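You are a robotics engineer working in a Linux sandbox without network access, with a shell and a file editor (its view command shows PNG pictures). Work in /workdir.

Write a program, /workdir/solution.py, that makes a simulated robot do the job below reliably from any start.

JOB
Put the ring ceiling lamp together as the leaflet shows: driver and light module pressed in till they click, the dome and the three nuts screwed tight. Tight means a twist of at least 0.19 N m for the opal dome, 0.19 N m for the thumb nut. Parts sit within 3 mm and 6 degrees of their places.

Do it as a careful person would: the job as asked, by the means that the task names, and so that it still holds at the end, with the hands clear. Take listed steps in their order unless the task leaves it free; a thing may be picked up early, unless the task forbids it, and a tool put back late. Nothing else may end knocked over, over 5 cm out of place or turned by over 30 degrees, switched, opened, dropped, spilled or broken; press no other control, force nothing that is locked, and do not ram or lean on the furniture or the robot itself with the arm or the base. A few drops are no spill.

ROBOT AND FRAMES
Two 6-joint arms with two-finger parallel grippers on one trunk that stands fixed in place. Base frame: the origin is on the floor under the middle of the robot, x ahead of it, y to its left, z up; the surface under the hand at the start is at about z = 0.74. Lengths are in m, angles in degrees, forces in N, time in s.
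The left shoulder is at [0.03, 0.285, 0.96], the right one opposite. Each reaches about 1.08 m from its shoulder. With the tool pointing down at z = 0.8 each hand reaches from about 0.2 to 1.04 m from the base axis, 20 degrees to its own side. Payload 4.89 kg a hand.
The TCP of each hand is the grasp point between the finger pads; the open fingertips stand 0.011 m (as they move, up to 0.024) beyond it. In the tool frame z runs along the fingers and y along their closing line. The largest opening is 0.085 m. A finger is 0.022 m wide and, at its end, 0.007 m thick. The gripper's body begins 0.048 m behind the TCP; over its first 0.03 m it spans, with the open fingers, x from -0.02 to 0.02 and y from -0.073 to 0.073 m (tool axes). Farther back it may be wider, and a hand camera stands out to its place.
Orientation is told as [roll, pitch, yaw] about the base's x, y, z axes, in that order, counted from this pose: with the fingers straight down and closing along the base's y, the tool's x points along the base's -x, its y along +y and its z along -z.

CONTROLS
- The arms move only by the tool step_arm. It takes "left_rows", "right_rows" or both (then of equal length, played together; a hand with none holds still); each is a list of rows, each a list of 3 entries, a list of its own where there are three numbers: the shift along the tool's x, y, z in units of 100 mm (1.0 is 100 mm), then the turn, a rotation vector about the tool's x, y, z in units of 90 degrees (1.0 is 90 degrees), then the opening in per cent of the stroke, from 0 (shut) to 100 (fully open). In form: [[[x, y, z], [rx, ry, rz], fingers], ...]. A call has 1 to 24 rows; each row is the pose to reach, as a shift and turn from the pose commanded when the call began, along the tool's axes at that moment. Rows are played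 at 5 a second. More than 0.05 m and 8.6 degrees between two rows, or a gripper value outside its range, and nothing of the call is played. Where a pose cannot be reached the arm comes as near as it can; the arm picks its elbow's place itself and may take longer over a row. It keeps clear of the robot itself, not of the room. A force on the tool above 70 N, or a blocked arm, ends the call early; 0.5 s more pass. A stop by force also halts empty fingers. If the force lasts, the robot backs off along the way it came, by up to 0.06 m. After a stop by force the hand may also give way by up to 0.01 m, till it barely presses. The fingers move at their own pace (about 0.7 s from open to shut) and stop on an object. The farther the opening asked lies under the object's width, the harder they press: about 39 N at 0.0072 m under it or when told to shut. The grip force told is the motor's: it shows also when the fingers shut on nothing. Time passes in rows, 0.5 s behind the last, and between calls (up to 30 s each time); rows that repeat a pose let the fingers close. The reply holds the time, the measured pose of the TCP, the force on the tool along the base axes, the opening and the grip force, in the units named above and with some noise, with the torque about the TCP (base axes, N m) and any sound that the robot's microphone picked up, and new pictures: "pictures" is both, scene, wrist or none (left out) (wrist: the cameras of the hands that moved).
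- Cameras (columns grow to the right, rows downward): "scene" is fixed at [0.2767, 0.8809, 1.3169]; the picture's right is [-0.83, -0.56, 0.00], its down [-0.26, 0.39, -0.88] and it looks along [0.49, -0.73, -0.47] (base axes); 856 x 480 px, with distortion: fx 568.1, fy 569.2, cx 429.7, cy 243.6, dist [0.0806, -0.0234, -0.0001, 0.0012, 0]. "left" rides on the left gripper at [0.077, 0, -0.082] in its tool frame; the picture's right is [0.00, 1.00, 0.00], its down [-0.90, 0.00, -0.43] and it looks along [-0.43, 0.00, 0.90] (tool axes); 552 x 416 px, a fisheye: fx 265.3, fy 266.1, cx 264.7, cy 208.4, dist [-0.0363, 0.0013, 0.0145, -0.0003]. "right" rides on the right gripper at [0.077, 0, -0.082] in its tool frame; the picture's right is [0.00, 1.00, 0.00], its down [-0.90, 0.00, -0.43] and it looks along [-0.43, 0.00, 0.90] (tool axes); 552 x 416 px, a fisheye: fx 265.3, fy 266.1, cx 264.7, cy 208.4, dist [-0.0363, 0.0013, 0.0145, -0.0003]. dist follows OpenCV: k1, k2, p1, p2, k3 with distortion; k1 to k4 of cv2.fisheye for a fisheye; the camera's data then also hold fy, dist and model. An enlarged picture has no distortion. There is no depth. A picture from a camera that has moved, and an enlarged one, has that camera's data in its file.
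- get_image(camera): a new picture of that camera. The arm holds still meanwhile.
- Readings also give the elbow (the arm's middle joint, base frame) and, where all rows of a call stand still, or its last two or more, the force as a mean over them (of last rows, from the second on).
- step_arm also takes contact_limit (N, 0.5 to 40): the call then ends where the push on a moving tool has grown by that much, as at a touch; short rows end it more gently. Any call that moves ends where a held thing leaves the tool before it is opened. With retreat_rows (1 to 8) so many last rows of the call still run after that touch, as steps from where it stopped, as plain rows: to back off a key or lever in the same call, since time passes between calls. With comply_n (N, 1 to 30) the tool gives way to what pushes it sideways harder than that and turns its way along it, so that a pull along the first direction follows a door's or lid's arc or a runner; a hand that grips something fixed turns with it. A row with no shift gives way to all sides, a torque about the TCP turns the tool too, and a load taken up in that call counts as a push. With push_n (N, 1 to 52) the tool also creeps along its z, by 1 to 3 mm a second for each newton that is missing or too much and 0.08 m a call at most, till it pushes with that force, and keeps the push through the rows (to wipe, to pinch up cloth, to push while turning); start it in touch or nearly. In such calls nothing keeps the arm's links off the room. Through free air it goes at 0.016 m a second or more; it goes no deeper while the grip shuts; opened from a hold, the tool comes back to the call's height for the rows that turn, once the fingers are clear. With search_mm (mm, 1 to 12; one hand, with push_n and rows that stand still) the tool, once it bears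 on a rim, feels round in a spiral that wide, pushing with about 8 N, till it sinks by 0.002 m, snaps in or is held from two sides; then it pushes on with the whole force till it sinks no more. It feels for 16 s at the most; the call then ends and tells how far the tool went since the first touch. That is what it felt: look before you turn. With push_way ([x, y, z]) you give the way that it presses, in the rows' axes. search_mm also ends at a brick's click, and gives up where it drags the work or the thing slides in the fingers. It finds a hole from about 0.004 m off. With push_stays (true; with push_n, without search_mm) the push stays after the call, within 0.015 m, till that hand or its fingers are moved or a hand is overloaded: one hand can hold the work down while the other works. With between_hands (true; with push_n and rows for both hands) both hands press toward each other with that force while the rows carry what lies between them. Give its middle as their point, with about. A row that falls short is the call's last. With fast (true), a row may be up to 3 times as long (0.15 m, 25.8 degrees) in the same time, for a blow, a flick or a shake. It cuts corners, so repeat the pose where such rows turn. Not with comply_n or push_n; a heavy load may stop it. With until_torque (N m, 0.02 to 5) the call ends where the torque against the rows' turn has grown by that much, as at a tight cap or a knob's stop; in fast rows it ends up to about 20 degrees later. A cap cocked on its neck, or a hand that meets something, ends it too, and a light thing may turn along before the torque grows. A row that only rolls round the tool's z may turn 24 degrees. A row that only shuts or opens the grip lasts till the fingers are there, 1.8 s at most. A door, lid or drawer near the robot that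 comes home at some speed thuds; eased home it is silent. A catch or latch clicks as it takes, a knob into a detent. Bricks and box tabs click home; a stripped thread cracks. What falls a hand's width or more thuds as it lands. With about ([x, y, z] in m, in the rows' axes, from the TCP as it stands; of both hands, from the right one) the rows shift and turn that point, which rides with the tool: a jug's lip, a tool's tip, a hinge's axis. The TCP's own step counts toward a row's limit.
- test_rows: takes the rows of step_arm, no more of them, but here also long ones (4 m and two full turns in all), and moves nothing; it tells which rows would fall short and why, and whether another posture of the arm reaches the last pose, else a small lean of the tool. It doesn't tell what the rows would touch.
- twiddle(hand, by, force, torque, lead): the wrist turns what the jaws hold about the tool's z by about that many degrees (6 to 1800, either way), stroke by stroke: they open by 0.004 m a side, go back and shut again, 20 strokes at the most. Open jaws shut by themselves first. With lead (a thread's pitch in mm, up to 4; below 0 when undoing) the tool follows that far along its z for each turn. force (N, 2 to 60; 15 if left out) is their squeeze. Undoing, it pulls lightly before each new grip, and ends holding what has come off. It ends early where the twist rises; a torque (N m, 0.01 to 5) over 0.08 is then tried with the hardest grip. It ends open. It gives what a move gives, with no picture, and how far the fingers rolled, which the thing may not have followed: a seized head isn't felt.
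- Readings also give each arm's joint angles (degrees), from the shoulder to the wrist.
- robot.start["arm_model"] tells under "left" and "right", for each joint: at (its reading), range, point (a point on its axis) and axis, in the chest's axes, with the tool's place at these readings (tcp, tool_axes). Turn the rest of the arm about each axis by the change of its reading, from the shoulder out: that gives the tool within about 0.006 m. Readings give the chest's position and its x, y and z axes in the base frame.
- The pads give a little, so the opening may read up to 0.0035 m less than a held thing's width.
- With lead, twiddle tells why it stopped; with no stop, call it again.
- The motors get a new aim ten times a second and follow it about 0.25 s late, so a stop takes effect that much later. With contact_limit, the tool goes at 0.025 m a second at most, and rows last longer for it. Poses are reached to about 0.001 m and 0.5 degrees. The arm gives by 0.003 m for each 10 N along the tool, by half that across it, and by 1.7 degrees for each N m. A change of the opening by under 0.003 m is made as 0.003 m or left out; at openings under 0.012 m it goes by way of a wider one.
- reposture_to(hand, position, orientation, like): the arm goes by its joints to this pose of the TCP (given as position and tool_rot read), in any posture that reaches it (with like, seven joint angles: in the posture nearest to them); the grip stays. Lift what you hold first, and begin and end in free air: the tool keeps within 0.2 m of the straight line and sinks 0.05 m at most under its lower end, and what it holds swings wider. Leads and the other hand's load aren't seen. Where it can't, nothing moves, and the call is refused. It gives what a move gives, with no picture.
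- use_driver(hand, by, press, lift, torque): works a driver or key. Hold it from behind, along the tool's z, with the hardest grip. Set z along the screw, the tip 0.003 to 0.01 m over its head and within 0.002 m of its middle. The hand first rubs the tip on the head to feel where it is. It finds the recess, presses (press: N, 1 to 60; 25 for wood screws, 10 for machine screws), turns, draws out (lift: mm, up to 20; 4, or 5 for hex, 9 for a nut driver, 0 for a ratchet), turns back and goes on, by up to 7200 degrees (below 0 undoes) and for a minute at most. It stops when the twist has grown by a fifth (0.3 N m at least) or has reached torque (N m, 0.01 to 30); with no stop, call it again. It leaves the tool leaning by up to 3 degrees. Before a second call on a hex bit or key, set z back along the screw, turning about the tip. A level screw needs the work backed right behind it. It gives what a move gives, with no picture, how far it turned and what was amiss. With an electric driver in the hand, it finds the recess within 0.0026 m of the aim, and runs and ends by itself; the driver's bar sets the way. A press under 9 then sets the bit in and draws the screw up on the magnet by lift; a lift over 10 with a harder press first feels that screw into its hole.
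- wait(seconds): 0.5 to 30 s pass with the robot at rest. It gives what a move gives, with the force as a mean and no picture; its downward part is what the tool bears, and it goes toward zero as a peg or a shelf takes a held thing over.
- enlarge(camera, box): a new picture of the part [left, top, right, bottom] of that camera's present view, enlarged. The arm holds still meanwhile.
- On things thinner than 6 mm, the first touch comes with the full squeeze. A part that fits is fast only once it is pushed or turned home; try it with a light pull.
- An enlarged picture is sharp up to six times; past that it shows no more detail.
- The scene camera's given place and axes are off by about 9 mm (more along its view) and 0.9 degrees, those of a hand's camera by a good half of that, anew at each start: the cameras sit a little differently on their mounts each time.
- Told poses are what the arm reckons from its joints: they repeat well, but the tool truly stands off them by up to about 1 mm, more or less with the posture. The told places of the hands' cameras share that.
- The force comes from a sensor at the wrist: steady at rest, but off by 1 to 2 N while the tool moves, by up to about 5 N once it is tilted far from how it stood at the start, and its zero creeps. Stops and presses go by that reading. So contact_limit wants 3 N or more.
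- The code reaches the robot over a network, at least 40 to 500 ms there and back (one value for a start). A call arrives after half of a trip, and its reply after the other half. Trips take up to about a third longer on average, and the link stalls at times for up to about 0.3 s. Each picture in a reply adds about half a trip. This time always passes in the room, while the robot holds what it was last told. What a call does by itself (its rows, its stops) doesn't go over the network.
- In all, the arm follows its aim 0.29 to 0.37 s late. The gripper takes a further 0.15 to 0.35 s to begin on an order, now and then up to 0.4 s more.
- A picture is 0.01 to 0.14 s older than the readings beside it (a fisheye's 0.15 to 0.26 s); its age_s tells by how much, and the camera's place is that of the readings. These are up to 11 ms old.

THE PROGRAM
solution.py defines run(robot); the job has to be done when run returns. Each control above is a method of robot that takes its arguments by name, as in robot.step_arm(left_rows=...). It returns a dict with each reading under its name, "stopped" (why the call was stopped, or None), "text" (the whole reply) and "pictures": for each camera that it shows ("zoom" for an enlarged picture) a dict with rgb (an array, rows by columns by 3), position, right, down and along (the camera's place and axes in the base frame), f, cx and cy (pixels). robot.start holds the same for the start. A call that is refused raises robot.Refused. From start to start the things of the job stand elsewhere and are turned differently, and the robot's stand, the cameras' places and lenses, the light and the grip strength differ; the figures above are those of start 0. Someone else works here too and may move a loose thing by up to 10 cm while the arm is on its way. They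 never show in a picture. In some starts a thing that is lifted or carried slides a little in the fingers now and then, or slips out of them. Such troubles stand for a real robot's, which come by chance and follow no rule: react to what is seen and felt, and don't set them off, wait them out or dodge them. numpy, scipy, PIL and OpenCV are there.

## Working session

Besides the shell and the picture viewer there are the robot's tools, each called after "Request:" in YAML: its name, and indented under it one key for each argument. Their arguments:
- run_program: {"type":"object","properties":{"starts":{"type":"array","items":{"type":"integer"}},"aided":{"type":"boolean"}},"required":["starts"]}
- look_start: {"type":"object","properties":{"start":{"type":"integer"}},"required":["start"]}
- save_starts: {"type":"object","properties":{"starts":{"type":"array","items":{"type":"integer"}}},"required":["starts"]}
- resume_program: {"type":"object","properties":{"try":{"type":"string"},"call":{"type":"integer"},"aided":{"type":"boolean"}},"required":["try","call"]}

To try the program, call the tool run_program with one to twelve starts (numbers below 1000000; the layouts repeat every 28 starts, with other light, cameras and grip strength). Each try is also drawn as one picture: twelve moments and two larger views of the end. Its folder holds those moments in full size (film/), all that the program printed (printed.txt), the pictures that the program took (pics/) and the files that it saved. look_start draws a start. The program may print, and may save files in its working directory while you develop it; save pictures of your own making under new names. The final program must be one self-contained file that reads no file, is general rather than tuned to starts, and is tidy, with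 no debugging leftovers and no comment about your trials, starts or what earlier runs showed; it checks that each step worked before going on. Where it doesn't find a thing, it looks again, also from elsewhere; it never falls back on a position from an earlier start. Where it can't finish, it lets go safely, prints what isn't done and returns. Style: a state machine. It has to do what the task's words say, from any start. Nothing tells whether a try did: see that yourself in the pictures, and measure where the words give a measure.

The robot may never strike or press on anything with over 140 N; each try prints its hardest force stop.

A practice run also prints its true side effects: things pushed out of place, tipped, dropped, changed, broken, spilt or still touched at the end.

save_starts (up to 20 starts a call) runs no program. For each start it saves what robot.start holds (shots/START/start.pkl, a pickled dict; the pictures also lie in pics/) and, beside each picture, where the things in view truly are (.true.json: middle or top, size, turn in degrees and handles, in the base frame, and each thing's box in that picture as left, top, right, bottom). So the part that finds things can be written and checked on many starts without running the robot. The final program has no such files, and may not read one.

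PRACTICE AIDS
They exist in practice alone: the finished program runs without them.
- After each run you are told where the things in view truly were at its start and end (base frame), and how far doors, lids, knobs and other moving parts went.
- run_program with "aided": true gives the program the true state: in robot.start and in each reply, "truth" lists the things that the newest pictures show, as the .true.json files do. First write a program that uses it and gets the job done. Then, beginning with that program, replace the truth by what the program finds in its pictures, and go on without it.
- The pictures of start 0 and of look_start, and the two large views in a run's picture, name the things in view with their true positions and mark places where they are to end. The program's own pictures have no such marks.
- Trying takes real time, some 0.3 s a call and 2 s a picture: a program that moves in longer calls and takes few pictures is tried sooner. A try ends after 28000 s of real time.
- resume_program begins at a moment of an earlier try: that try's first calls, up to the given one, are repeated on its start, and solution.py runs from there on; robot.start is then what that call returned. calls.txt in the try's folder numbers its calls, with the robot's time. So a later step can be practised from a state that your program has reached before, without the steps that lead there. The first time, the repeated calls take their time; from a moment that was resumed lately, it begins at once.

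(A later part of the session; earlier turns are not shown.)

```bash
cd /workdir; sed -n 236,412p src/b_shapes.py; sed -n 1,56p src/c_view.py
```

```text
class Ring(Shape):
    height, width, tips, period = 0.0273, 0.011, 0.008, 120.0
    boss, boss_top, foot, face = 0.0077, 0.0218, 0.004, 0.018

    def __init__(self, name, radius):
        self.name, self.radius = name, radius
        self.inner, self.outer = radius - 0.0108, radius - 0.0018
        self.blinds = [(MIDDLE, self.inner, self.outer, self.foot, self.height)] + [
            (stud, 0.0036, self.boss, 0.0, self.boss_top) for stud in STUDS]

    @property
    def tubes(self):
        spokes = [(r * heading(angle), -1.0, 0.004, 0.011, 0.02) for angle in STUD_ANGLES
                  for r in np.arange(0.076, self.inner, 0.007)]
        return [(MIDDLE, self.inner, self.radius, self.foot, self.height)] + self.blinds[1:] + spokes

    def pinches(self, final):
        angles = [stud + 60 + aside for stud in STUD_ANGLES for aside in (-24, 0, 24)]
        return [((self.radius - 0.0054) * heading(angle), angle + side, self.width)
                for angle in angles for side in (90, -90)]

    def edges(self, eye):
        rows = [circle(eye, MIDDLE, self.outer, self.height, 110, FAR, GREY, 1),
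                circle(eye, MIDDLE, self.outer, self.height - 0.0016, 110, NEAR, GREY, 1),
                circle(eye, MIDDLE, self.inner, self.height, 110, NEAR, GREY, -1)]
        for stud in STUDS:
            rows += [flanks(eye, stud, self.boss, 0.003, 0.019, 5, GREY, 1),
                     circle(eye, stud, self.boss, 0.0, 18, NEAR, GREY, 1),
                     circle(eye, stud, self.boss, self.boss_top, 18, FAR, GREY, 1),
                     circle(eye, stud, 0.0036, self.boss_top, 12, ALL, GREY, 1)]
        return np.vstack(rows)


class Sleeve(Shape):
    name, radius, height, width, tips = "sleeve", 0.009, 0.026, 0.018, 0.008
    colour, marked, bore, countersink = BRASS, -1, 0.00365, 0.00465
    cloud = lathe([(0.0086, 0.0), (0.00895, 0.0004), (0.00895, 0.0256), (0.0086, 0.026)], 32)

    def edges(self, eye):
        rows = [outline(eye, self.cloud, 60, BRASS, -1)]
        if eye[2] > self.height:
            rows.append(circle(eye, MIDDLE, self.bore, self.height, 20, ALL, GREY, 1))
        if eye[2] < 0.0:
            rows += [circle(eye, MIDDLE, self.bore, 0.001, 20, ALL, ANY, 0),
                     circle(eye, MIDDLE, self.countersink, 0.0, 20, ALL, ANY, 0)]
        return np.vstack(rows)

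    def bears_mark(self, shade):
        inside, outside = (shade(lathe([(self.countersink + off, 0.0)]), GREY) for off in (-0.0003, 0.0005))
        return np.mean(np.abs(inside - outside)) > 0.1


class Nut(Shape):
    name, radius, height, width, tips, period = "nut", 0.0125, 0.018, 0.025, 0.005, 30.0
    colour, topple, marked, patch = BRASS, 84.0, -1, (0.005, 0.005, GREY)
    boss = lathe([(0.0085, 0.0), (0.0088, 0.0003), (0.0088, 0.0053)], 32)
    head = lathe([(0.0125, 0.0053), (0.0125, 0.016), (0.008, 0.0174), (0.001, 0.0178)], 12)
    cloud = np.vstack([boss, head])

    def edges(self, eye):
        rows = []
        for cloud, count, other in ((self.head, 72, (MIDDLE, -1.0, 0.0088, 0.0, 0.0053)),
                                    (self.boss, 48, (MIDDLE, -1.0, 0.0123, 0.0053, 0.016))):
            own = outline(eye, cloud, count, BRASS, -1)
            rows.append(own[~behind_tubes(own[:, :3] + 0.03 * unit(own[:, :3] - eye), eye, [other], 0.0003)])
        return np.vstack(rows)


class Tipped(Shape):
    """A small part that has toppled about this shape's y axis: onto its side, or on over onto its head."""
    tips = 0.008
    leans = {0: -38, 180: 52}       # by the hand's yaw; the side with the camera can lean less
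    clear = 0.0135                  # the least height of a grip's place at these leans

    def __init__(self, righted):
        self.righted, part = righted, righted.part
        on_side = righted is part
        axes = turn([0.0, -part.topple if on_side else -180.0, 0.0]) @ spin(90.0 * (part is DRIVER))
        low, high = (part.cloud @ axes.T).min(0), (part.cloud @ axes.T).max(0)
        self.frame = Pose(-(low + high) / 2, axes).at_height(-low[2])
        self.cloud = self.frame.out(part.cloud)
        self.name = part.name + (" on its side" if on_side else " on its head")
        self.colour, self.width = part.colour, part.width
        self.radius, self.height = np.linalg.norm(self.cloud[:, :2], axis=1).max(), high[2] - low[2]
        self.period = 360.0 if on_side else part.period
        self.hinges = np.arange(0.0, 360.0, self.period or 30.0)

    @property
    def part(self):
        return self.righted.part

    def edges(self, eye):
        rows = self.part.edges(self.frame.into(eye))
        return np.c_[self.frame.out(rows[:, :3]), rows[:, 3:6] @ self.frame.R.T, rows[:, 6:9] @ self.frame.R.T,
                     rows[:, 9:]]

    def grips(self, final, lean):
        """From a `final` grip the hand can give the part a quarter turn and set it down again."""
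        height = max(self.height / 2, self.clear)
        place = [min(self.cloud[:, 0].max() - self.clear, 0.0), 0.0, height]
        grips = [(spin(hinge) @ place, hinge + yaw, tilt, self.width) for hinge in self.hinges
                 for yaw in self.leans for tilt in ([self.leans[yaw]] if final else {lean, -lean})]
        by_ends = [(height * UP, yaw, tilt, np.ptp(self.cloud[:, 0])) for yaw in (90, 270) for tilt in {lean, -lean}]
        return grips if final else grips + by_ends

    def turned_up(self, held):
        """The pose in the tool frame of the righted shape, for a final grip with this pose of the tipped one."""
        hinge = 30 * round(bearing(held.R[2]) / 30)
        return held @ Pose(R=spin(hinge)) @ self.frame @ self.righted.frame.inverse()


CANOPY, DRIVER, PLATE, MODULE, DOME, SLEEVE, NUT = Canopy(), Driver(), Plate(), Module(), Dome(), Sleeve(), Nut()
SMALL_RING, LARGE_RING = Ring("small ring", 0.1), Ring("large ring", 0.13)
ON_SIDE = [Tipped(part) for part in (DRIVER, MODULE, DOME, NUT, SLEEVE)]
TIPPED = ON_SIDE + [Tipped(shape) for shape in ON_SIDE]


# ---------------------------------------------------------------------------------------------
# The leaflet's steps
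# ---------------------------------------------------------------------------------------------

class Step:
    """A part's seat in the canopy's frame, and how it gets there.

    mouth, rest, seat: the heights of its foot where something begins to guide it, where it stops
    by itself and where it is home; yaws: how the hand may stand there, for a part whose own turn
    makes no difference; thread, torque: how far and how hard (N m) it is screwed in.
    """

    def __init__(self, shape, mouth, rest, seat, at=MIDDLE, yaws=(), thread=0.0, torque=0.0):
        self.shape, self.mouth, self.rest, self.yaws = shape, mouth, rest, yaws
        self.thread, self.torque = thread, torque
        self.seat = Pose(at + seat * UP)
        self.clicks = rest > seat and not thread


TIGHT = 0.19        # N m, for the dome and for a nut
STEPS = [Step(DRIVER, 0.0117, 0.0072, 0.0052),
         Step(PLATE, STUD_TOP, 0.0277, 0.0277),
         Step(MODULE, 0.0442, 0.0377, 0.0317, yaws=WINDOWS),
         Step(DOME, 0.0442, 0.038, 0.034, yaws=WINDOWS, thread=540.0, torque=TIGHT + 0.06),
         Step(SMALL_RING, STUD_TOP, 0.0316, 0.0316),
         *[Step(SLEEVE, STUD_TOP, 0.054, 0.054, stud, yaws=(angle, angle + 180))
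           for stud, angle in zip(STUDS, STUD_ANGLES)],
         Step(LARGE_RING, STUD_TOP, 0.08, 0.08),
         *[Step(NUT, STUD_TOP, 0.108, 0.102, stud, range(0, 360, 15), 2160.0, TIGHT + 0.01) for stud in STUDS]]


class Lamp(Shape):
    """The canopy with the parts of these steps on it."""
    name, height, period = "lamp", STUD_TOP, 360.0

    def __init__(self, steps):
        self.parts = [(CANOPY, MIDDLE)] + [(step.shape, step.seat.p) for step in steps]
        self.radius = max(shape.radius for shape, _ in self.parts)
        tops = [at[2] + (shape.boss_top if isinstance(shape, Ring) else shape.height)
                for shape, at in self.parts if shape in (SMALL_RING, SLEEVE, LARGE_RING)]
        capped = [at for shape, at in self.parts if shape is NUT]
        self.studs = Studs(max(tops + [0.035]), [stud for stud in STUDS if all(apart(stud, at) for at in capped)])

    def tubes_of(self, parts):
        return [(centre + at * [1, 1, 0], inner, outer, low + at[2], high + at[2])
                for shape, at in parts for centre, inner, outer, low, high in shape.tubes]

    @property
    def tubes(self):
        return self.tubes_of(self.parts)

    def edges(self, eye):
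        rows = []
        for index, (shape, at) in enumerate(self.parts):
            own = shape.edges(eye - at)
            own = own[~behind_tubes(own[:, :3], eye - at, shape.blinds, -0.0004)]
            own[:, :3] += at
            others = self.tubes_of(self.parts[:index] + self.parts[index + 1:])
            rows.append(own[~behind_tubes(own[:, :3], eye, others, 0.0004)])
        return np.vstack(rows)

# ---------------------------------------------------------------------------------------------
# Pictures, and laying a shape over them
# ---------------------------------------------------------------------------------------------

def fingertip(opening):
    """How far the fingertips stand beyond the TCP."""
    return float(np.sqrt(0.0575 ** 2 - (opening / 2 - 0.0054) ** 2) - 0.0332)


def gripper_boxes(opening):
    """The gripper as boxes (lowest corner, highest corner) in the tool frame, fingers first."""
    tip, pad = fingertip(opening), opening / 2
    half = [((-0.011, pad, tip - 0.008), (0.011, pad + 0.008, tip)),
            ((-0.011, pad, tip - 0.038), (0.011, pad + 0.015, tip - 0.007)),
            ((-0.020, pad + 0.002, tip - 0.046), (0.020, pad + 0.017, tip - 0.036)),
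            ((-0.020, 0.6 * pad, tip - 0.064), (0.020, pad + 0.034, tip - 0.044)),
            ((-0.020, 0.3 * pad, tip - 0.082), (0.020, 0.6 * pad + 0.051, tip - 0.064)),
            ((-0.020, 0.0, -0.105), (0.020, 0.074, tip - 0.082))]
    boxes = half + [((a[0], -b[1], a[2]), (b[0], -a[1], b[2])) for a, b in half]
    return np.array(boxes + [((-0.020, -0.030, -0.105), (0.020, 0.030, -0.048)),
                             ((-0.057, -0.040, -0.160), (0.040, 0.040, -0.082)),
                             ((0.040, -0.016, -0.127), (0.104, 0.016, -0.081))])


def behind_boxes(points, eye, boxes):
    rays = (eye - points + 1e-12)[:, None]
    a, b = (boxes[:, 0] - points[:, None]) / rays, (boxes[:, 1] - points[:, None]) / rays
    return (np.maximum(np.minimum(a, b).max(2), 0) < np.minimum(np.maximum(a, b).min(2), 1)).any(1)


def behind_tubes(points, eye, tubes, grow):
    """Which points upright tubes (centre, inner and outer radius, foot, top) hide from the eye."""
    rays = eye - points + 1e-12
    hidden = np.zeros(len(points), bool)
    for centre, inner, outer, low, high in tubes:
        ends = (np.array([[low - grow], [high + grow]]) - points[:, 2]) / rays[:, 2]
        enter, leave = np.maximum(ends.min(0), 0), np.minimum(ends.max(0), 1)
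        a = (points - centre + rays * enter[:, None])[:, :2]
        run = (rays * (leave - enter)[:, None])[:, :2]
        t = np.clip(-np.sum(a * run, 1) / (np.sum(run * run, 1) + 1e-18), 0, 1)
        nearest = np.linalg.norm(a + run * t[:, None], axis=1)
        farthest = np.maximum(np.linalg.norm(a, axis=1), np.linalg.norm(a + run, axis=1))
        hidden |= (leave > enter) & (nearest < outer + grow) & (farthest > inner - grow)
    return hidden


def suits(grey, brass, hue, channel, sign):
    """How strongly these steps of brightness, yellowness and hue speak for an edge of the given kind."""
    plain = np.where(channel == BRASS, brass, grey)
    return np.where(channel == ANY, np.hypot(grey, 2.5 * hue), np.where(sign == 0, np.abs(plain), plain * sign))


class View:
    """A picture of a hand's camera, with the tool's pose and opening at that moment."""
```

```bash
cd /workdir; cat src/d_find.py src/e_hand.py
```

```text
# ---------------------------------------------------------------------------------------------
# Finding things on the table
# ---------------------------------------------------------------------------------------------

CELL = 0.0025
GRID = np.dstack(np.meshgrid(np.arange(0.2, 1.3, CELL), np.arange(-0.8, 0.9, CELL), [0.0], indexing="ij"))


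def cells_of(points):
    """The grid's (column, row) of these points, as OpenCV draws them."""
    return ((np.asarray(points)[..., :2] - GRID[0, 0, :2]) / CELL)[..., ::-1]


def hull_mask(points):
    hull = cv2.convexHull(np.round(16 * cells_of(points)).astype(np.int32))
    return cv2.fillConvexPoly(np.zeros(GRID.shape[:2], np.uint8), hull, 1, shift=4) > 0


def ring_mean(mask, inner, outer):
    """For each cell, the mask's mean over a ring around it."""
    line_up = np.arange(-int(outer / CELL), int(outer / CELL) + 1) * CELL
    radius = np.hypot(line_up[:, None], line_up)
    kernel = ((radius >= inner) & (radius <= outer)).astype(np.float32)
    return cv2.filter2D(mask.astype(np.float32), -1, kernel / kernel.sum(), borderType=cv2.BORDER_CONSTANT)


class Thing:
    """A part on the table. Its shape and turn are a guess until a close look has made them `sure`."""

    def __init__(self, shape, pose, quality, sure=False):
        self.shape, self.pose, self.quality, self.sure = shape, pose, quality, sure
        self.failed_looks = 0

    def __iter__(self):
        return iter((self.shape, self.pose))

    def may_be(self, shape):
        if self.sure or self.shape.wheel or shape.wheel:
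            return self.shape.part is shape
        return self.shape.colour == shape.colour

    def is_at(self, other):
        """Whether this sighting and the other are of the same thing."""
        if self.shape.wheel or other.shape.wheel:
            return self.shape is other.shape
        return self.shape.colour == other.shape.colour and apart(self.pose.p, other.pose.p) < 0.015 + self.shape.radius


class Chart:
    """A picture as a map of the table: which cells are in sight, and which dark, brass, white or bare."""

    def __init__(self, view, table):
        self.view, self.table, self.level = view, table, table + 0.012
        coarse = np.dstack(np.meshgrid(np.arange(1.5, view.size[0], 4), np.arange(1.5, view.size[1], 4)))
        clear = view.shows(view.on_level(coarse, self.level).reshape(-1, 3)).reshape(coarse.shape[:2])
        clear = cv2.resize(ndimage.binary_erosion(clear).astype(np.float32), tuple(view.size.tolist()))
        logs = np.log(cv2.GaussianBlur(view.rgb, (0, 0), 0.9) + 8)
        grey, hue = logs.mean(2), logs[..., :2].mean(2) - logs[..., 2]
        grey -= np.percentile(grey[clear > 0.5], 70)
        hue -= np.percentile(hue[(clear > 0.5) & (np.abs(grey) < 0.25)], 62)
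        pixels = view.project(GRID + self.level * UP).astype(np.float32)
        clear, grey, hue = (cv2.remap(image, pixels, None, cv2.INTER_LINEAR) for image in (clear, grey, hue))
        self.seen = clear > 0.5
        self.brass = self.seen & (hue > 0.3)
        self.dark = self.seen & (grey < -0.62) & ~self.brass
        plain = self.seen & ~self.dark & ~self.brass & (hue > -0.032)
        grey -= ring_mean(grey * plain, 0.0, 0.06) / np.maximum(ring_mean(plain, 0.0, 0.06), 0.05)
        self.bare = plain & (grey < 0.17)
        self.white = self.seen & ~(self.dark | self.brass | self.bare)
        self.open = ndimage.binary_opening(self.bare, iterations=3)
        wide = ndimage.binary_erosion(self.bare, iterations=6)
        self.top = hull_mask(GRID[wide]) if wide.any() else wide

    def cast(self, points, z=None):
        """The points as the camera sees them against the level z, which is the chart's own if left out."""
        eye = self.view.camera.p
        return eye + (points - eye) * ((z or self.level) - eye[2]) / (points[..., 2:] - eye[2])

    def shadow(self, shape, pose, count=None):
        """The cells that the thing's tubes cover."""
        mask = np.zeros(GRID.shape[:2], bool)
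        for centre, inner, outer, low, high in shape.tubes[:count]:
            ends = [self.cast(pose.out(centre + lathe([(inner, z)], 24))) for z in (low, high)]
            hole = hull_mask(ends[0]) & hull_mask(ends[1]) if inner > 0.03 else False
            body = hull_mask(self.cast(pose.out(centre + lathe([(outer, low), (outer, high)], 24))))
            mask |= body & np.logical_not(hole)
        return mask

    def lacks(self, thing):
        """Whether the table is plainly bare where the thing should be."""
        radius = thing.shape.radius - 0.006 if thing.shape.wheel else 0.004
        cells = cells_of(self.cast(thing.pose.out(lathe([(radius, thing.shape.face)], 24))))
        filled = ndimage.binary_dilation(~self.bare, iterations=3 if thing.sure else 7)
        return np.mean(ndimage.map_coordinates(~filled, cells.T[::-1], order=0)) > 0.4

    def wheel(self, shape, free):
        """The canopy, the plate or a ring, if the free cells show it."""
        eye = self.view.camera.p
        radius = shape.radius * (eye[2] - self.level) / (eye[2] - self.table - shape.face)

        def share(mask, inner, outer):
            return ring_mean(mask & free, inner, outer) / np.maximum(ring_mean(self.seen & free, inner, outer), 0.6)

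        rim = share(~self.bare & self.seen, radius - 0.009, radius - 0.003)
        around = share(self.bare, radius + 0.016, radius + 0.024)
        if shape is PLATE:
            inside = np.minimum(share(self.dark, 0.045, 0.075), 3 * share(self.brass, 0.0, 0.035))
        elif shape is CANOPY:
            inside = share(~self.bare & self.seen, 0.0, 0.075) - 8 * share(self.brass, 0.0, 0.05)
        else:
            inside = share(self.bare, radius - 0.05, radius - 0.03) + 0.25
        dark = share(self.dark, radius - 0.012, radius)
        score = np.minimum(np.minimum(rim, inside), np.minimum(around + 0.3, dark + 0.45)) + 0.3 * (rim + around + dark)
        if np.max(score * self.top) < 1.35:
            return []
        best = np.unravel_index(np.argmax(score * self.top), score.shape)
        place = self.cast(GRID[best] + self.level * UP, self.table + shape.face) - shape.face * UP
        return [Thing(shape, Pose(place), score[best] - np.linalg.norm(place - eye))]

    def blobs(self, shapes, free):
        """The small things among the free cells, each with the shape whose outline suits it best."""
        sheet = ring_mean(ring_mean(self.open, 0.0, 0.042) < 0.02, 0.0, 0.046) > 1e-4
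        free = free & self.top
        spotted = self.brass & (ring_mean(self.white, 0.0, 0.02) > 0.3)
        white = ndimage.binary_fill_holes(ndimage.binary_closing((self.white | spotted) & free, iterations=2))
        white = ndimage.binary_opening(white, iterations=3) & free
        joined = ndimage.binary_dilation(white & sheet, iterations=2)
        white &= ~sheet
        things = []
        for colour, mask in ((GREY, white), (BRASS, self.brass & free & ~white)):
            labels, count = ndimage.label(mask)
            for label in range(1, count + 1):
                blob = labels == label
                if not (0.0006, 0.00015)[colour] < blob.sum() * CELL ** 2 < 0.008:
                    continue
                border = ndimage.binary_dilation(blob, iterations=5) & ~ndimage.binary_dilation(blob, iterations=2)
                if self.bare[border].mean() > 0.5 and self.open[border].mean() > 0.25:
                    guesses = [self.outline(shape, angle, blob) for shape in shapes if shape.colour == colour
                               for angle in (range(0, 180, 15) if shape is DRIVER else [0])]
                    for thing in sorted(guesses, key=lambda guess: guess.quality)[-1:]:
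                        thing.quality -= 0.5 * joined[blob].any()
                        things.append(thing)
        return things

    def outline(self, shape, angle, blob):
        """The shape put where the blob is; its quality tells how well the two cover each other."""
        middle = GRID[blob].mean(0)
        pose = Pose(middle + self.table * UP, spin(angle))
        for _ in range(2):
            mask = hull_mask(self.cast(pose.out(shape.cloud)))
            pose = pose.shifted(middle - GRID[mask].mean(0)) if mask.any() else pose
        mask = hull_mask(self.cast(pose.out(shape.cloud)))
        spotted = shape.colour == GREY and self.brass[blob].any()
        cover = np.sum(mask & blob) / np.sum(mask | blob) - 2.5 * np.sum(blob & ~mask) / np.sum(blob)
        cover -= 0.3 * (spotted != (shape is MODULE))
        return Thing(shape, pose, cover - np.linalg.norm(pose.p - self.view.camera.p))

    def things(self, shapes, known=()):
        """The things of these shapes that the chart shows, besides the known ones."""
        free = np.ones(GRID.shape[:2], bool)
        for shape, pose in known:
            free &= ~ndimage.binary_dilation(self.shadow(shape, pose), iterations=2)
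        wheels = [thing for shape in shapes if shape.wheel for thing in self.wheel(shape, free)]
        for shape, pose in wheels:
            free &= ~ndimage.binary_dilation(self.shadow(shape, pose, 1), iterations=3)
        return wheels + self.blobs([shape for shape in shapes if not shape.wheel], free)

# ---------------------------------------------------------------------------------------------
# A hand
# ---------------------------------------------------------------------------------------------

STROKE = 0.085      # the fingers' largest opening
ROLL = 162.0        # how far the wrist may roll either way


def tool_pose(p, yaw, lean=(0.0, 0.0, 0.0)):
    """The tool's pose with the fingers down, turned by `yaw` and then leant by a rotation vector."""
    return Pose(p, turn(lean) @ spin(yaw) @ DOWN)


def gripper_points(opening):
    """Points on the gripper's skin in the tool frame, and how much room to spare each one needs."""
    points, spare = [], []
    for index, (low, high) in enumerate(gripper_boxes(opening)):
        step, room = (0.005, 0.0) if index < 12 else (0.012, 0.006)
        box = np.array(list(itertools.product(*(np.linspace(a, b, int((b - a) / step) + 2) for a, b in zip(low, high)))))
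        points.append(box[np.any((box == low) | (box == high), 1)])
        spare.append(np.full(len(points[-1]), room))
    return np.vstack(points), np.concatenate(spare)


class Stopped(Exception):
    """A move through free air ended early."""


class Hand:
    """One arm with its gripper and camera."""

    def __init__(self, robot, name):
        self.robot, self.name = robot, name
        self.side = 1 if name == "left" else -1
        self.shoulder = np.add(robot.start["chest position"], robot.start["arm_model"][name]["point"][0])
        self.mount = Pose(CAMERA_AT, CAMERA_AXES)
        self.calibrated = False
        self.parked = False
        self.reply = robot.start
        self.aim = self.pose
        self.asked = STROKE
        self.resting = True

    def reading(self, what):
        return np.array(self.reply[self.name + "_" + what])

    @property
    def pose(self):
        angles = Rotation.from_euler("xyz", self.reading("tool_rot"), degrees=True)
        return Pose(self.reading("position"), angles.as_matrix() @ DOWN)

    @property
    def opening(self):
        return float(self.reading("opening"))

    def posture(self, pose):
        """The arm's bearing at this pose of the tool, and its joints from the hand to the forearm's end."""
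        last = pose.p - 0.242 * pose.R[:, 2] - self.shoulder
        out = bearing(last) + self.side * np.degrees(np.arcsin(0.127 / max(np.hypot(*last[:2]), 0.13)))
        middle = last - 0.1 * unit(np.cross(pose.R[:, 2], heading(out + 90)))
        return out, np.array([last, middle, (middle @ heading(out)) * heading(out) + middle[2] * UP])

    def stretch(self, pose):
        """The distance from the shoulder to the forearm's end."""
        return float(np.linalg.norm(self.posture(pose)[1][2]))

    def roll(self, pose):
        """How far the wrist is rolled from its middle at this pose."""
        last, middle, _ = self.posture(pose)[1]
        return bearing((middle - last) @ pose.R)

    def yaw(self, pose):
        """The tool's yaw at this pose, counted on past a half turn where the wrist's roll takes it there."""
        about = self.posture(pose)[0] + self.roll(pose)
        return about + wrap(Pose(R=pose.R @ DOWN).yaw - about)

    def reaches(self, pose, stretch=0.806):
        return 0.3 < self.stretch(pose) < stretch and abs(self.roll(pose)) < ROLL

    def effort(self, pose):
        """A measure of how far the wrist has to roll for this pose and how far the arm has to stretch."""
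        return abs(self.roll(pose) - self.roll(self.pose)) / 180 + 3 * self.stretch(pose)

    def body(self, pose, skin):
        """Points of the gripper and the wrist at this pose, and the room that each one needs."""
        joints = self.posture(pose)[1]
        joints = np.vstack([joints, np.outer([0.9, 0.8, 0.7], joints[2])]) + self.shoulder
        return np.vstack([pose.out(skin[0]), joints]), np.r_[skin[1], np.full(len(joints), 0.065)]

    def facing(self, point, lean, aside=0.0):
        """The tool at this point with its camera on the robot's side, or turned `aside`, and leaning outward."""
        out = bearing(point - self.shoulder)
        return tool_pose(point, out + aside, -lean * heading(out + 90))

    def viewpoint(self, point, height, aside=0.0, least_lean=0, ahead=0.015):
        """A pose within reach from which the camera looks down on the point, the TCP this high above it."""
        for lean in range(least_lean, 61, 5):
            pose = self.facing(point, lean, aside)
            pose = pose.shifted(-pose.R @ [ahead, 0.0, height / np.cos(np.radians(lean))])
            pose = pose.at_height(point[2] + height)
            if self.reaches(pose, 0.8):
                break
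        return pose

    def path(self, start, end, step, turn_step=8.0):
        """Poses from one to the other, with the wrist rolled the way round that its joint allows."""
        leans = [lean_of(-pose.R[:, 2]) for pose in (start, end)]
        yaws = [self.yaw(pose) for pose in (start, end)]
        angle = abs(yaws[1] - yaws[0]) + np.linalg.norm(leans[1] - leans[0])
        count = int(np.ceil(max(np.linalg.norm(end.p - start.p) / step, angle / turn_step, 1)))
        return [tool_pose(*(a + (b - a) * t for a, b in ((start.p, end.p), yaws, leans)))
                for t in np.arange(1, count + 1) / count]

    def play(self, poses, **options):
        """Moves through the poses; tells whether all of them were played."""
        self.resting = self.parked = False
        for first in range(0, len(poses), 20):
            chunk = poses[first:first + 20]
            rows = [[(10 * self.aim.into(pose.p)).tolist(), (turn_of(self.aim.R.T @ pose.R) / 90).tolist(),
                     100 * self.asked / STROKE] for pose in chunk]
            self.reply = self.robot.step_arm(**{self.name + "_rows": rows}, **options)
            self.aim = chunk[-1].at_height(self.pose.p[2]) if "push_n" in options else chunk[-1]
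            if self.reply["stopped"]:
                self.aim = self.pose
                return False
        return True

    def go(self, *targets, step=0.04, **options):
        """Moves along straight lines, easing in and out."""
        poses, start = [], self.aim
        for target in targets:
            poses += self.path(start, target, step)
            start = target
        if np.linalg.norm(poses[0].p - self.aim.p) > 0.012:
            poses = self.path(self.aim, poses[0], step / 2, 90.0) + poses[1:]
            before = poses[-2] if len(poses) > 1 else self.aim
            poses = poses[:-1] + self.path(before, poses[-1], step / 3, 90.0)
        done = self.play(poses, **options)
        if done and self.strays(0.0012, 0.7) and np.linalg.norm(self.reading("force")) < 8:
            self.rest()
            if self.strays(0.0012, 0.7):
                self.aim = self.pose
        return done

    def move(self, *targets, step=0.04):
        if not self.go(*targets, step=step):
            raise Stopped

    def strays(self, distance, angle, target=None):
        target = target or self.aim
        return (np.linalg.norm(self.pose.p - target.p) > distance
                or np.linalg.norm(turn_of(target.R @ self.pose.R.T)) > angle)

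    def corrected(self, target):
        """The aim that takes the tool from where it truly stands to the target."""
        return Pose(self.aim.p + target.p - self.pose.p, target.R @ self.pose.R.T @ self.aim.R)

    def settle(self, target):
        """Brings the tool as near to the target as the joints' friction lets it come."""
        for _ in range(3):
            if apart(self.pose.p, target.p) < 0.0003 and not self.strays(0.001, 0.4, target):
                break
            self.play(self.path(self.aim, self.corrected(target), 0.01))

    def fingers(self, opening):
        self.asked = float(np.clip(opening, 0.0, STROKE))
        self.play([self.aim] * 2)

    def holds(self, width):
        return self.asked == 0 and -0.0045 < self.opening - width < 0.004

    def rest(self):
        self.reply = self.robot.wait(seconds=0.5)
        self.resting = True

    def view(self, points=None):
        """A picture from the hand's camera: the whole of it, or enlarged around the points."""
        if not self.resting:
            self.rest()
        if points is None:
            picture = self.robot.get_image(camera=self.name)["pictures"][self.name]
        else:
            whole = View(self.robot.start["pictures"][self.name], MIDDLE, STROKE, self.mount)
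            whole.camera = self.pose @ self.mount
            pixels = whole.project(points)
            low, high = np.clip([pixels.min(0), pixels.max(0)], 0, whole.size - 1)
            half = min(max(np.max(high - low) / 2, 45), 170)
            middle = np.clip((low + high) / 2, half, whole.size - 1 - half)
            box = np.round(np.r_[middle - half, middle + half]).astype(int).tolist()
            picture = self.robot.enlarge(camera=self.name, box=box)["pictures"]["zoom"]
        return View(picture, self.pose.p, self.opening, self.mount)
```

```bash
cd /workdir; cat src/f_bench.py; sed -n 1,230p src/g_job.py
```

```text
# ---------------------------------------------------------------------------------------------
# What is known of the table, and where a hand has room on it
# ---------------------------------------------------------------------------------------------

TRAVEL = 0.17       # the TCP's height above the table on its way, with what it holds clear of the studs
FAR_STUD = 0.885    # how far from the left shoulder a stud may stand


class Grasp:
    """How a hand takes a thing. From a `final` grasp the thing can go straight into the lamp."""

    def __init__(self, hand, pose, width, final):
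        self.hand, self.pose, self.width, self.final = hand, pose, width, final
        self.opening = min(width + 0.018, STROKE)


class Bench:
    """The table's height, the cells known to be its top, the lamp and the loose things."""

    def __init__(self, shoulder, lamp=None):
        self.shoulder, self.lamp = shoulder, lamp
        self.table = 0.74
        self.top = np.zeros(GRID.shape[:2], bool)
        self.beyond = np.zeros(GRID.shape[:2])
        self.things = []
        self.goal = None            # where the lamp is to go so that a hand can get at a thing

    def standing(self, pose):
        """The pose set upright on the table."""
        return Pose(pose.p, spin(pose.yaw)).at_height(self.table)

    def others(self, thing=None, sure=False):
        return [other for other in self.things + [self.lamp]
                if other not in (None, thing) and (other.sure or not sure)]

    def note(self, view, shapes):
        """Takes in a whole picture: which things are gone and which are new."""
        chart = Chart(view, self.table)
        self.things = [thing for thing in self.things if not chart.lacks(thing)]
        for new in chart.things(shapes, self.others(sure=True)):
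            same = [thing for thing in self.things if new.is_at(thing)]
            if all(not thing.sure and thing.quality < new.quality for thing in same):
                new.failed_looks = max([thing.failed_looks for thing in same], default=0)
                self.things = [thing for thing in self.things if thing not in same] + [new]
        self.top |= chart.open
        top = self.top.copy()
        for thing in self.others():
            if thing.quality > -0.2:
                top |= hull_mask(thing.pose.out(thing.shape.bounds(0.004)))
        top = ndimage.binary_fill_holes(ndimage.binary_closing(top, iterations=6))
        self.beyond = CELL * (ndimage.distance_transform_edt(~top) - ndimage.distance_transform_edt(top))

    def off_top(self, points):
        """How far the points lie outside the table's free top; less than nothing inside it."""
        return ndimage.map_coordinates(self.beyond, cells_of(points).T[::-1], order=0, mode="nearest")

    def likely(self, quality=-0.3):
        """The things that are worth a close look."""
        return [thing for thing in self.things if thing.failed_looks < 2 and thing.quality > quality
                and self.off_top(thing.pose.p[None])[0] < 0.02]

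    def candidates(self, shape, quality=-0.3):
        """The things that may be of this shape, the likeliest first."""
        return sorted((thing for thing in self.likely(quality) if thing.may_be(shape)),
                      key=lambda thing: thing.failed_looks - thing.sure - thing.quality - 0.4 * (thing.shape is shape))

    def gaps(self, points, without, within=0.09):
        """How far each point is from the nearest thing; all that is not the table's top counts as a steep bank."""
        gaps = 0.5 * (points[:, 2] - self.table) - 0.87 * self.off_top(points)
        for thing in self.others(without):
            local = thing.pose.into(points)
            near = np.hypot(local[:, 0], local[:, 1]) < thing.shape.radius + within
            near &= local[:, 2] < thing.shape.height + 0.09
            for centre, inner, outer, _, high in thing.shape.tubes if near.any() else ():
                off = np.hypot(local[near, 0] - centre[0], local[near, 1] - centre[1])
                gap = np.maximum(np.maximum(off - outer, inner - off), local[near, 2] - high)
                gaps[near] = np.minimum(gaps[near], gap - 0.004 * (not thing.sure))
        return gaps

    def clearance(self, hand, pose, skin, without):
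        """The least room that the hand has at this pose; less than none where it is out of reach."""
        if not (hand.reaches(pose) and hand.reaches(pose.at_height(self.table + TRAVEL))):
            return -np.inf
        points, spare = hand.body(pose, skin)
        if np.min(points[:, 2] - spare) < self.table + 0.001:
            return -np.inf
        return float(np.min(self.gaps(points, without) - spare))

    def grasp(self, hand, thing, pose, final, lean, least):
        """The roomiest grasp of the thing at this pose with the tool leaning so far, if there is one."""
        shape, skins, best, least_cost = thing.shape, {}, None, np.inf
        for place, yaw, tilt, width in shape.grips(final, lean):
            tool = tool_pose(pose.out(place), pose.yaw + yaw, tilt * heading(pose.yaw + yaw + 90))
            grasp = Grasp(hand, tool.shifted(-tool.R[:, 2] * (fingertip(width) - PAD)), width, final)
            if width not in skins:
                skins[width] = gripper_points(grasp.opening)
            room = self.clearance(hand, grasp.pose, skins[width], thing)
            cost = abs(hand.roll(grasp.pose)) / 180 - min(room, 0.016) / 0.008 + 3 * hand.stretch(grasp.pose)
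            if room > least and cost < least_cost:
                best, least_cost = grasp, cost
        return best

    def plan(self, hands, thing, final, margins=(0.004, 0.001)):
        """A final grasp if one is asked for and can be had, else the most upright one of either hand."""
        tries = [(hands[0], True, 0)] * final + [(hand, False, lean) for lean in range(0, 51, 5) for hand in hands]
        for least, (hand, last, lean) in itertools.product(margins, tries):
            grasp = self.grasp(hand, thing, thing.pose, last, lean, least)
            if grasp:
                return grasp
        return None

    def with_lamp(self, shape, shift=MIDDLE):
        """A bench that bears nothing but the lamp, grown to this shape and shifted."""
        bench = copy.copy(self)
        bench.things, bench.lamp = [], Thing(shape, self.lamp.pose.shifted(shift), 1.0, True)
        return bench

    def lamp_shift(self):
        """How the lamp has to be shifted: to its goal, or just so that all its studs are within reach."""
        if self.goal is not None:
            return self.goal - self.lamp.pose.p
        shifts = lattice(0.12, 0.005)
        spare = 0.005 * np.any(np.abs(shifts) > 0.001, 1)
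        studs = self.lamp.pose.out(STUDS) + shifts[:, None] - self.shoulder
        faults = np.maximum(np.hypot(studs[..., 0], studs[..., 1]).max(1) + spare - FAR_STUD, 0)
        return np.round(shifts[np.argmin(20 * faults + np.linalg.norm(shifts, axis=1))], 4)

    def in_path(self, thing, shift):
        """Whether the lamp would run into the thing with this shift."""
        offs = [apart(thing.pose.p, self.lamp.pose.p + shift * t) for t in (0.0, 0.5, 1.0)]
        return min(offs) < min(offs[0], self.lamp.shape.radius + thing.shape.radius + 0.015)

    def uncover(self, hands, thing):
        """Gives the lamp the nearest goal where it lets a hand get at the thing; tells whether there is one."""
        lamp = self.lamp
        for shift in sorted(lattice(0.15, 0.03), key=np.linalg.norm)[1:]:
            goal = lamp.pose.p + shift
            if (apart(goal, self.shoulder) + STUD_CIRCLE < FAR_STUD and not self.in_path(thing, shift)
                    and self.off_top(goal[None])[0] < -lamp.shape.radius
                    and self.with_lamp(lamp.shape, shift).plan(hands, thing, False, [0.01])):
                self.goal = goal
                return True
        return False

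    def in_the_way(self, left, steps):
        """The things in the lamp's path, and those that the ring of the last step would make hard to take."""
        shift, grown = self.lamp_shift(), self.with_lamp(Lamp(steps))
        found = [thing for thing in self.likely() if self.in_path(thing, shift)]
        if isinstance(steps[-1].shape, Ring):
            found += [thing for thing in self.likely() if thing.shape.colour == BRASS
                      and not grown.grasp(left, thing, thing.pose, True, 0, 0.006)]
        return found

    def lying_on(self, plate):
        return [thing for thing in self.likely() if thing is not plate and apart(thing.pose.p, plate.pose.p)
                < plate.shape.radius + thing.shape.radius + 0.01 * (not thing.sure)]

    def raised(self, hand, tool):
        """The tool's pose, raised as far as it takes to keep the gripper off the table."""
        points, spare = gripper_points(hand.opening)
        return tool.shifted(max(self.table + 0.002 - np.min(tool.out(points)[:, 2] - spare), 0.0) * UP)

    def free_place(self, thing, hand, left, held):
        """Where to stand the held thing: a free place from which the left hand can take it well."""
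        shape, now = thing.shape, hand.pose @ held
        places = GRID[::8, ::8].reshape(-1, 3) + self.table * UP
        reach = 0.91 if isinstance(shape, Ring) else 0.85 if shape is shape.part else 0.7
        places = places[np.linalg.norm((places - self.shoulder)[:, :2], axis=1) < reach]
        room = self.gaps(places + 0.003 * UP, thing, 0.2) - shape.radius
        for middle in (self.lamp.pose.p, self.lamp.pose.p + self.lamp_shift()):
            room = np.minimum(room, np.linalg.norm(places - middle, axis=1) - shape.radius - 0.15)
        places, room = places[room > 0.02], room[room > 0.02]
        costs = np.linalg.norm((places - now.p)[:, :2], axis=1) + 5 * np.maximum(0.05 - room, 0)
        skin = gripper_points(min(hand.opening + 0.016, STROKE))
        benches = [self] + [self.with_lamp(Lamp(STEPS))] * (shape.colour == BRASS)
        for place in places[np.argsort(costs)]:
            poses = [Pose(place, spin(now.yaw + angle)) for angle in range(0, 360, 30)]
            for pose in sorted(poses, key=lambda pose: hand.effort(pose @ held.inverse()))[:4]:
                if (self.clearance(hand, self.raised(hand, pose @ held.inverse()), skin, thing) > 0.006
                        and all(bench.grasp(left, thing, pose, True, 0, 0.012) for bench in benches)):
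                    return pose
        return None


# ---------------------------------------------------------------------------------------------
# The state machine
# ---------------------------------------------------------------------------------------------

class State(enum.Enum):
    """Each state is named after the method of Job that does its work and returns the next state."""
    SURVEY = enum.auto()        # look over the table
    CALIBRATE = enum.auto()     # find where the cameras sit on the hands
    CHOOSE = enum.auto()        # decide which thing to handle next
    DRAW_LAMP = enum.auto()     # slide the lamp to within reach
    LOOK = enum.auto()          # make sure of a thing from close by
    PICK = enum.auto()          # grip it and lift it
    SET_DOWN = enum.auto()      # stand it on a free place
    ALIGN = enum.auto()         # bring it over its seat
    LOWER = enum.auto()         # lower it until it rests
    PRESS = enum.auto()         # press it till it clicks
    TURN = enum.auto()          # screw it in by one stroke
    REGRIP = enum.auto()        # let go, roll the wrist back and grip again
    TIGHTEN = enum.auto()       # screw it to its torque
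    RELEASE = enum.auto()       # let go and draw the hand out
    INSPECT = enum.auto()       # find the lamp and see that the part sits
    RECOVER = enum.auto()       # get clear after a move was stopped
    GIVE_UP = enum.auto()       # stand a held thing on a free place
    PUT_DOWN = enum.auto()      # failing that, lower it where it is and let go
    FINISH = enum.auto()        # take the hands away
    END = enum.auto()


# How often a state may be entered for one step, and which state follows it when one of its moves fails.
PATIENCE = collections.defaultdict(lambda: 40, {State.SURVEY: 6, State.CALIBRATE: 6, State.DRAW_LAMP: 6,
                                                State.SET_DOWN: 14, State.LOWER: 8, State.PRESS: 4, State.RECOVER: 8})
ON_FAILURE = collections.defaultdict(lambda: State.RECOVER, {State.GIVE_UP: State.PUT_DOWN,
                                                             State.PUT_DOWN: State.FINISH, State.FINISH: State.END})

# Where the TCP goes to look over the table, and how far it leans outward there.
OUTLOOKS = [("left", (0.55, 0.42, 1.08), 0), ("left", (0.82, 0.36, 1.03), 10), ("left", (0.8, 0.03, 1.03), 12),
            ("left", (0.6, -0.12, 1.05), 8)]
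MORE_OUTLOOKS = [("left", (0.5, 0.1, 1.05), 0), ("left", (0.75, 0.65, 1.0), 10), ("left", (0.85, 0.2, 0.98), 20),
                 ("right", (0.85, -0.15, 0.98), 20), ("right", (0.6, -0.35, 1.05), 0)]


class Job:
    """Builds the lamp. A state that is entered too often for one step ends the job."""

    def __init__(self, robot):
        self.robot = robot
        self.left, self.right = Hand(robot, "left"), Hand(robot, "right")
        self.hand = self.left               # the hand at work
        self.bench = Bench(self.left.shoulder)
        self.done = 0                       # how many steps are done
        self.thing = None                   # the thing being handled
        self.aside = False                  # whether it is only to be moved out of the way
        self.grasp = None                   # how it is gripped
        self.held = None                    # its pose in the tool frame, while it is gripped
        self.target = None                  # the tool's pose with the part in its seat
        self.begin_step()

    def begin_step(self):
        self.visits = collections.Counter()
        self.surveys = 0                    # how often the table was searched for this step's part
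        self.brought = False                # whether the part was carried over the lamp
        self.misses = 0                     # how often it would not go in from this grip
        self.placed = False                 # whether it was left in the lamp
        self.fixed = False                  # whether it has clicked or is tight
        self.turned = 0.0                   # how far it is screwed in
        self.snug = False                   # whether its thread has begun to resist

    def run(self, state=State.SURVEY):
        while state is not State.END:
            self.visits[state] += 1
            if self.visits[state] > PATIENCE[state]:
                state = State.GIVE_UP
            state = self.enter(state)
        if self.done < len(STEPS):
            print("Not done:", ", ".join(step.shape.name for step in STEPS[self.done:]))

    def enter(self, state):
        try:
            return getattr(self, state.name.lower())()
        except (Stopped, self.robot.Refused):
            return ON_FAILURE[state]

    @property
    def step(self):
        return STEPS[self.done]

    @property
    def missing(self):
        """The shapes that are still on the table."""
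        shapes = [CANOPY] * (self.bench.lamp is None) + [step.shape for step in STEPS[self.done:]]
        return list(dict.fromkeys(shapes))

    @property
    def ceiling(self):
        return self.bench.table + TRAVEL

    # Moves and looks that several states share ------------------------------------------------

    def travel(self, hand, target):
        """Goes up, across and down."""
        way = [hand.aim.at_height(self.ceiling)] * bool(hand.aim.p[2] < self.ceiling - 0.005)
        way += [target.at_height(self.ceiling)] * bool(target.p[2] < self.ceiling - 0.005)
        hand.move(*way, target)

    def park(self, hand):
        if not hand.parked:
            self.travel(hand, tool_pose([0.42, 0.6 * hand.side, 1.08], 0.0))
            hand.parked = True

    def use(self, hand):
        """Takes the other hand out of the way."""
        self.park(self.right if hand is self.left else self.left)
        self.hand = hand
        return hand

    def look_from(self, hand, pose, points=None):
        if hand.aim.p[2] < self.ceiling - 0.005:
            hand.move(hand.aim.at_height(self.ceiling))
        if self.held is None:
            hand.asked = STROKE
        self.travel(hand, pose)
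        return hand.view(points)

    def measure_hold(self):
        """Sees how the thing sits in the fingers."""
        hand, shape = self.hand, self.thing.shape
        if not hand.holds(self.grasp.width):
            raise Stopped
        view = hand.view(None if shape.wheel else (hand.pose @ self.held).out(shape.bounds(0.008)))
        found = spot_held(view, shape, self.held)
        if found.share > 0.5:
            self.held = view.tool.inverse() @ found.pose

    def let_go(self, slack):
        hand = self.hand
        hand.fingers(max(hand.opening, self.grasp.width) + slack)
        self.held = None

    def find_lamp(self, view, reach, steps):
        """The lamp's pose from the parts on it, made exact by its studs' bare ends; None if it isn't there.

        Only the clip tells the thirds of a turn apart; without it the lamp is taken to have turned least.
        """
        lamp, before = Lamp(STEPS[:steps]), self.bench.lamp.pose
        others = [(self.thing.shape, view.tool @ self.held)] if self.held else []
        rough = spot(view, lamp, before, reach, others, turned=reach > 0.02, rise=0.0001)
        turned = rough.pose.yaw - before.yaw
        pose = rough.pose.turned((wrap(turned, 120.0) - turned) * UP)
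        if steps < 2:
            pose = clip_turn(view, pose, others)
        if lamp.studs.studs:
            exact = fit([view], lamp.studs, pose, [0.001, 0.001, 0.0001, 0.02, 0.02, 0.7], others,
                        windows=(0.0015, 0.001, 0.0007))
            if rough.share > 0.4 and exact.share > 0.6:
                return self.bench.standing(exact.pose)
        return self.bench.standing(pose) if rough.share > 0.55 else None

    def sits(self, view):
        """Whether the picture shows this step's part in its seat, or resting just above it."""
        step, lamp = self.step, self.bench.lamp
        seat = lamp.pose @ step.seat
        found = spot(view, step.shape, seat, 0.0, [lamp], turned=step.shape is NUT, rise=0.004)
        off, sight = found.pose.p - seat.p, seat.p - view.camera.p
        return (found.share > 0.55 and apart(off, sight * off[2] / sight[2]) < 0.0025 and found.pose.tilt < 5.0
                and -0.005 < off[2] < step.rest - step.seat.p[2] + 0.005)

    def seating(self, near=None):
        """The tool's pose that has the held part in its seat: the handiest one, or the one next to `near`."""
        hand, step, lamp = self.left, self.step, self.bench.lamp.pose
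        seat, poses = lamp @ step.seat, []
        for yaw in step.yaws:
            axes = tool_pose(MIDDLE, lamp.yaw + yaw).R
            tilt = lean_of(axes @ self.held.R[:, 2])
            axes = turn(-tilt * (np.linalg.norm(tilt) > 2.0)) @ axes
            poses.append(Pose(seat.p - axes @ self.held.p, axes))
        if not step.yaws:
            poses = [seat.turned(angle * UP) @ self.held.inverse() for angle in np.arange(0.0, 360.0, step.shape.period)]
        if near:
            return min(poses, key=lambda pose: np.linalg.norm(pose.R - near.R))
        wanted = 150.0 if step.thread else 0.0
        return min(poses, key=lambda pose: abs(hand.roll(pose) - wanted) / 300 + hand.stretch(pose) * 3
                   + 9 * (not hand.reaches(pose.at_height(self.ceiling))))

    def twist(self, angle, pace, **options):
        """Turns the gripped part clockwise about its own axis; tells whether a stop ended the turn."""
        hand = self.left
        start, part = hand.roll(hand.pose), hand.aim @ self.held
        count = int(np.ceil(abs(angle) / pace))
        poses = [hand.aim.turned(-angle * k / count * part.R[:, 2], part.p) for k in range(1, count + 1)]
        free = hand.play(poses, **options)
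        self.turned += start - hand.roll(hand.pose)
        return not free

    # The states -------------------------------------------------------------------------------

    def survey(self):
        self.surveys += 1
        for thing in self.bench.things:
            thing.sure, thing.failed_looks = False, 0
        for name, point, lean in OUTLOOKS + MORE_OUTLOOKS * (self.surveys > 1):
            hand = self.use(getattr(self, name))
            pose = hand.facing(np.array(point), lean, 40.0 * wrap(self.surveys - 1, 3))
            self.bench.note(self.look_from(hand, pose), self.missing)
        return State.CHOOSE if self.left.calibrated and self.right.calibrated else State.CALIBRATE

    def calibrate(self):
        hand, shape = (self.right, LARGE_RING) if self.left.calibrated else (self.left, CANOPY)
        thing = next(iter(self.bench.candidates(shape)), None)
        if thing is None:
            return State.SURVEY
        self.use(hand)
        height, views = (0.19 if shape is CANOPY else 0.21), []
        for aside, lean in ((0.0, 15), (90.0, 0), (-100.0, 0)):
            pose = hand.viewpoint(thing.pose.p, height, aside, lean, -0.03)
            views.append(self.look_from(hand, pose, thing.pose.out(shape.bounds(0.02)) if shape is CANOPY else None))
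            if len(views) == 1:
                mount, found = first_sight(views[0], shape, thing.pose, hand.mount)
                if found.share < 0.4:
                    return State.SURVEY
                thing.pose = self.bench.standing(found.pose)
        mount, found = calibrate(views, shape, thing.pose, mount)
        if found.share < 0.55:
            return State.SURVEY
        hand.mount, hand.calibrated = mount, True
        thing.pose, thing.sure = self.bench.standing(found.pose), True
        if shape is not CANOPY:
            return State.CHOOSE
        self.bench = Bench(hand.shoulder, Thing(Lamp([]), clip_turn(views[0], thing.pose), 1.0, True))
```

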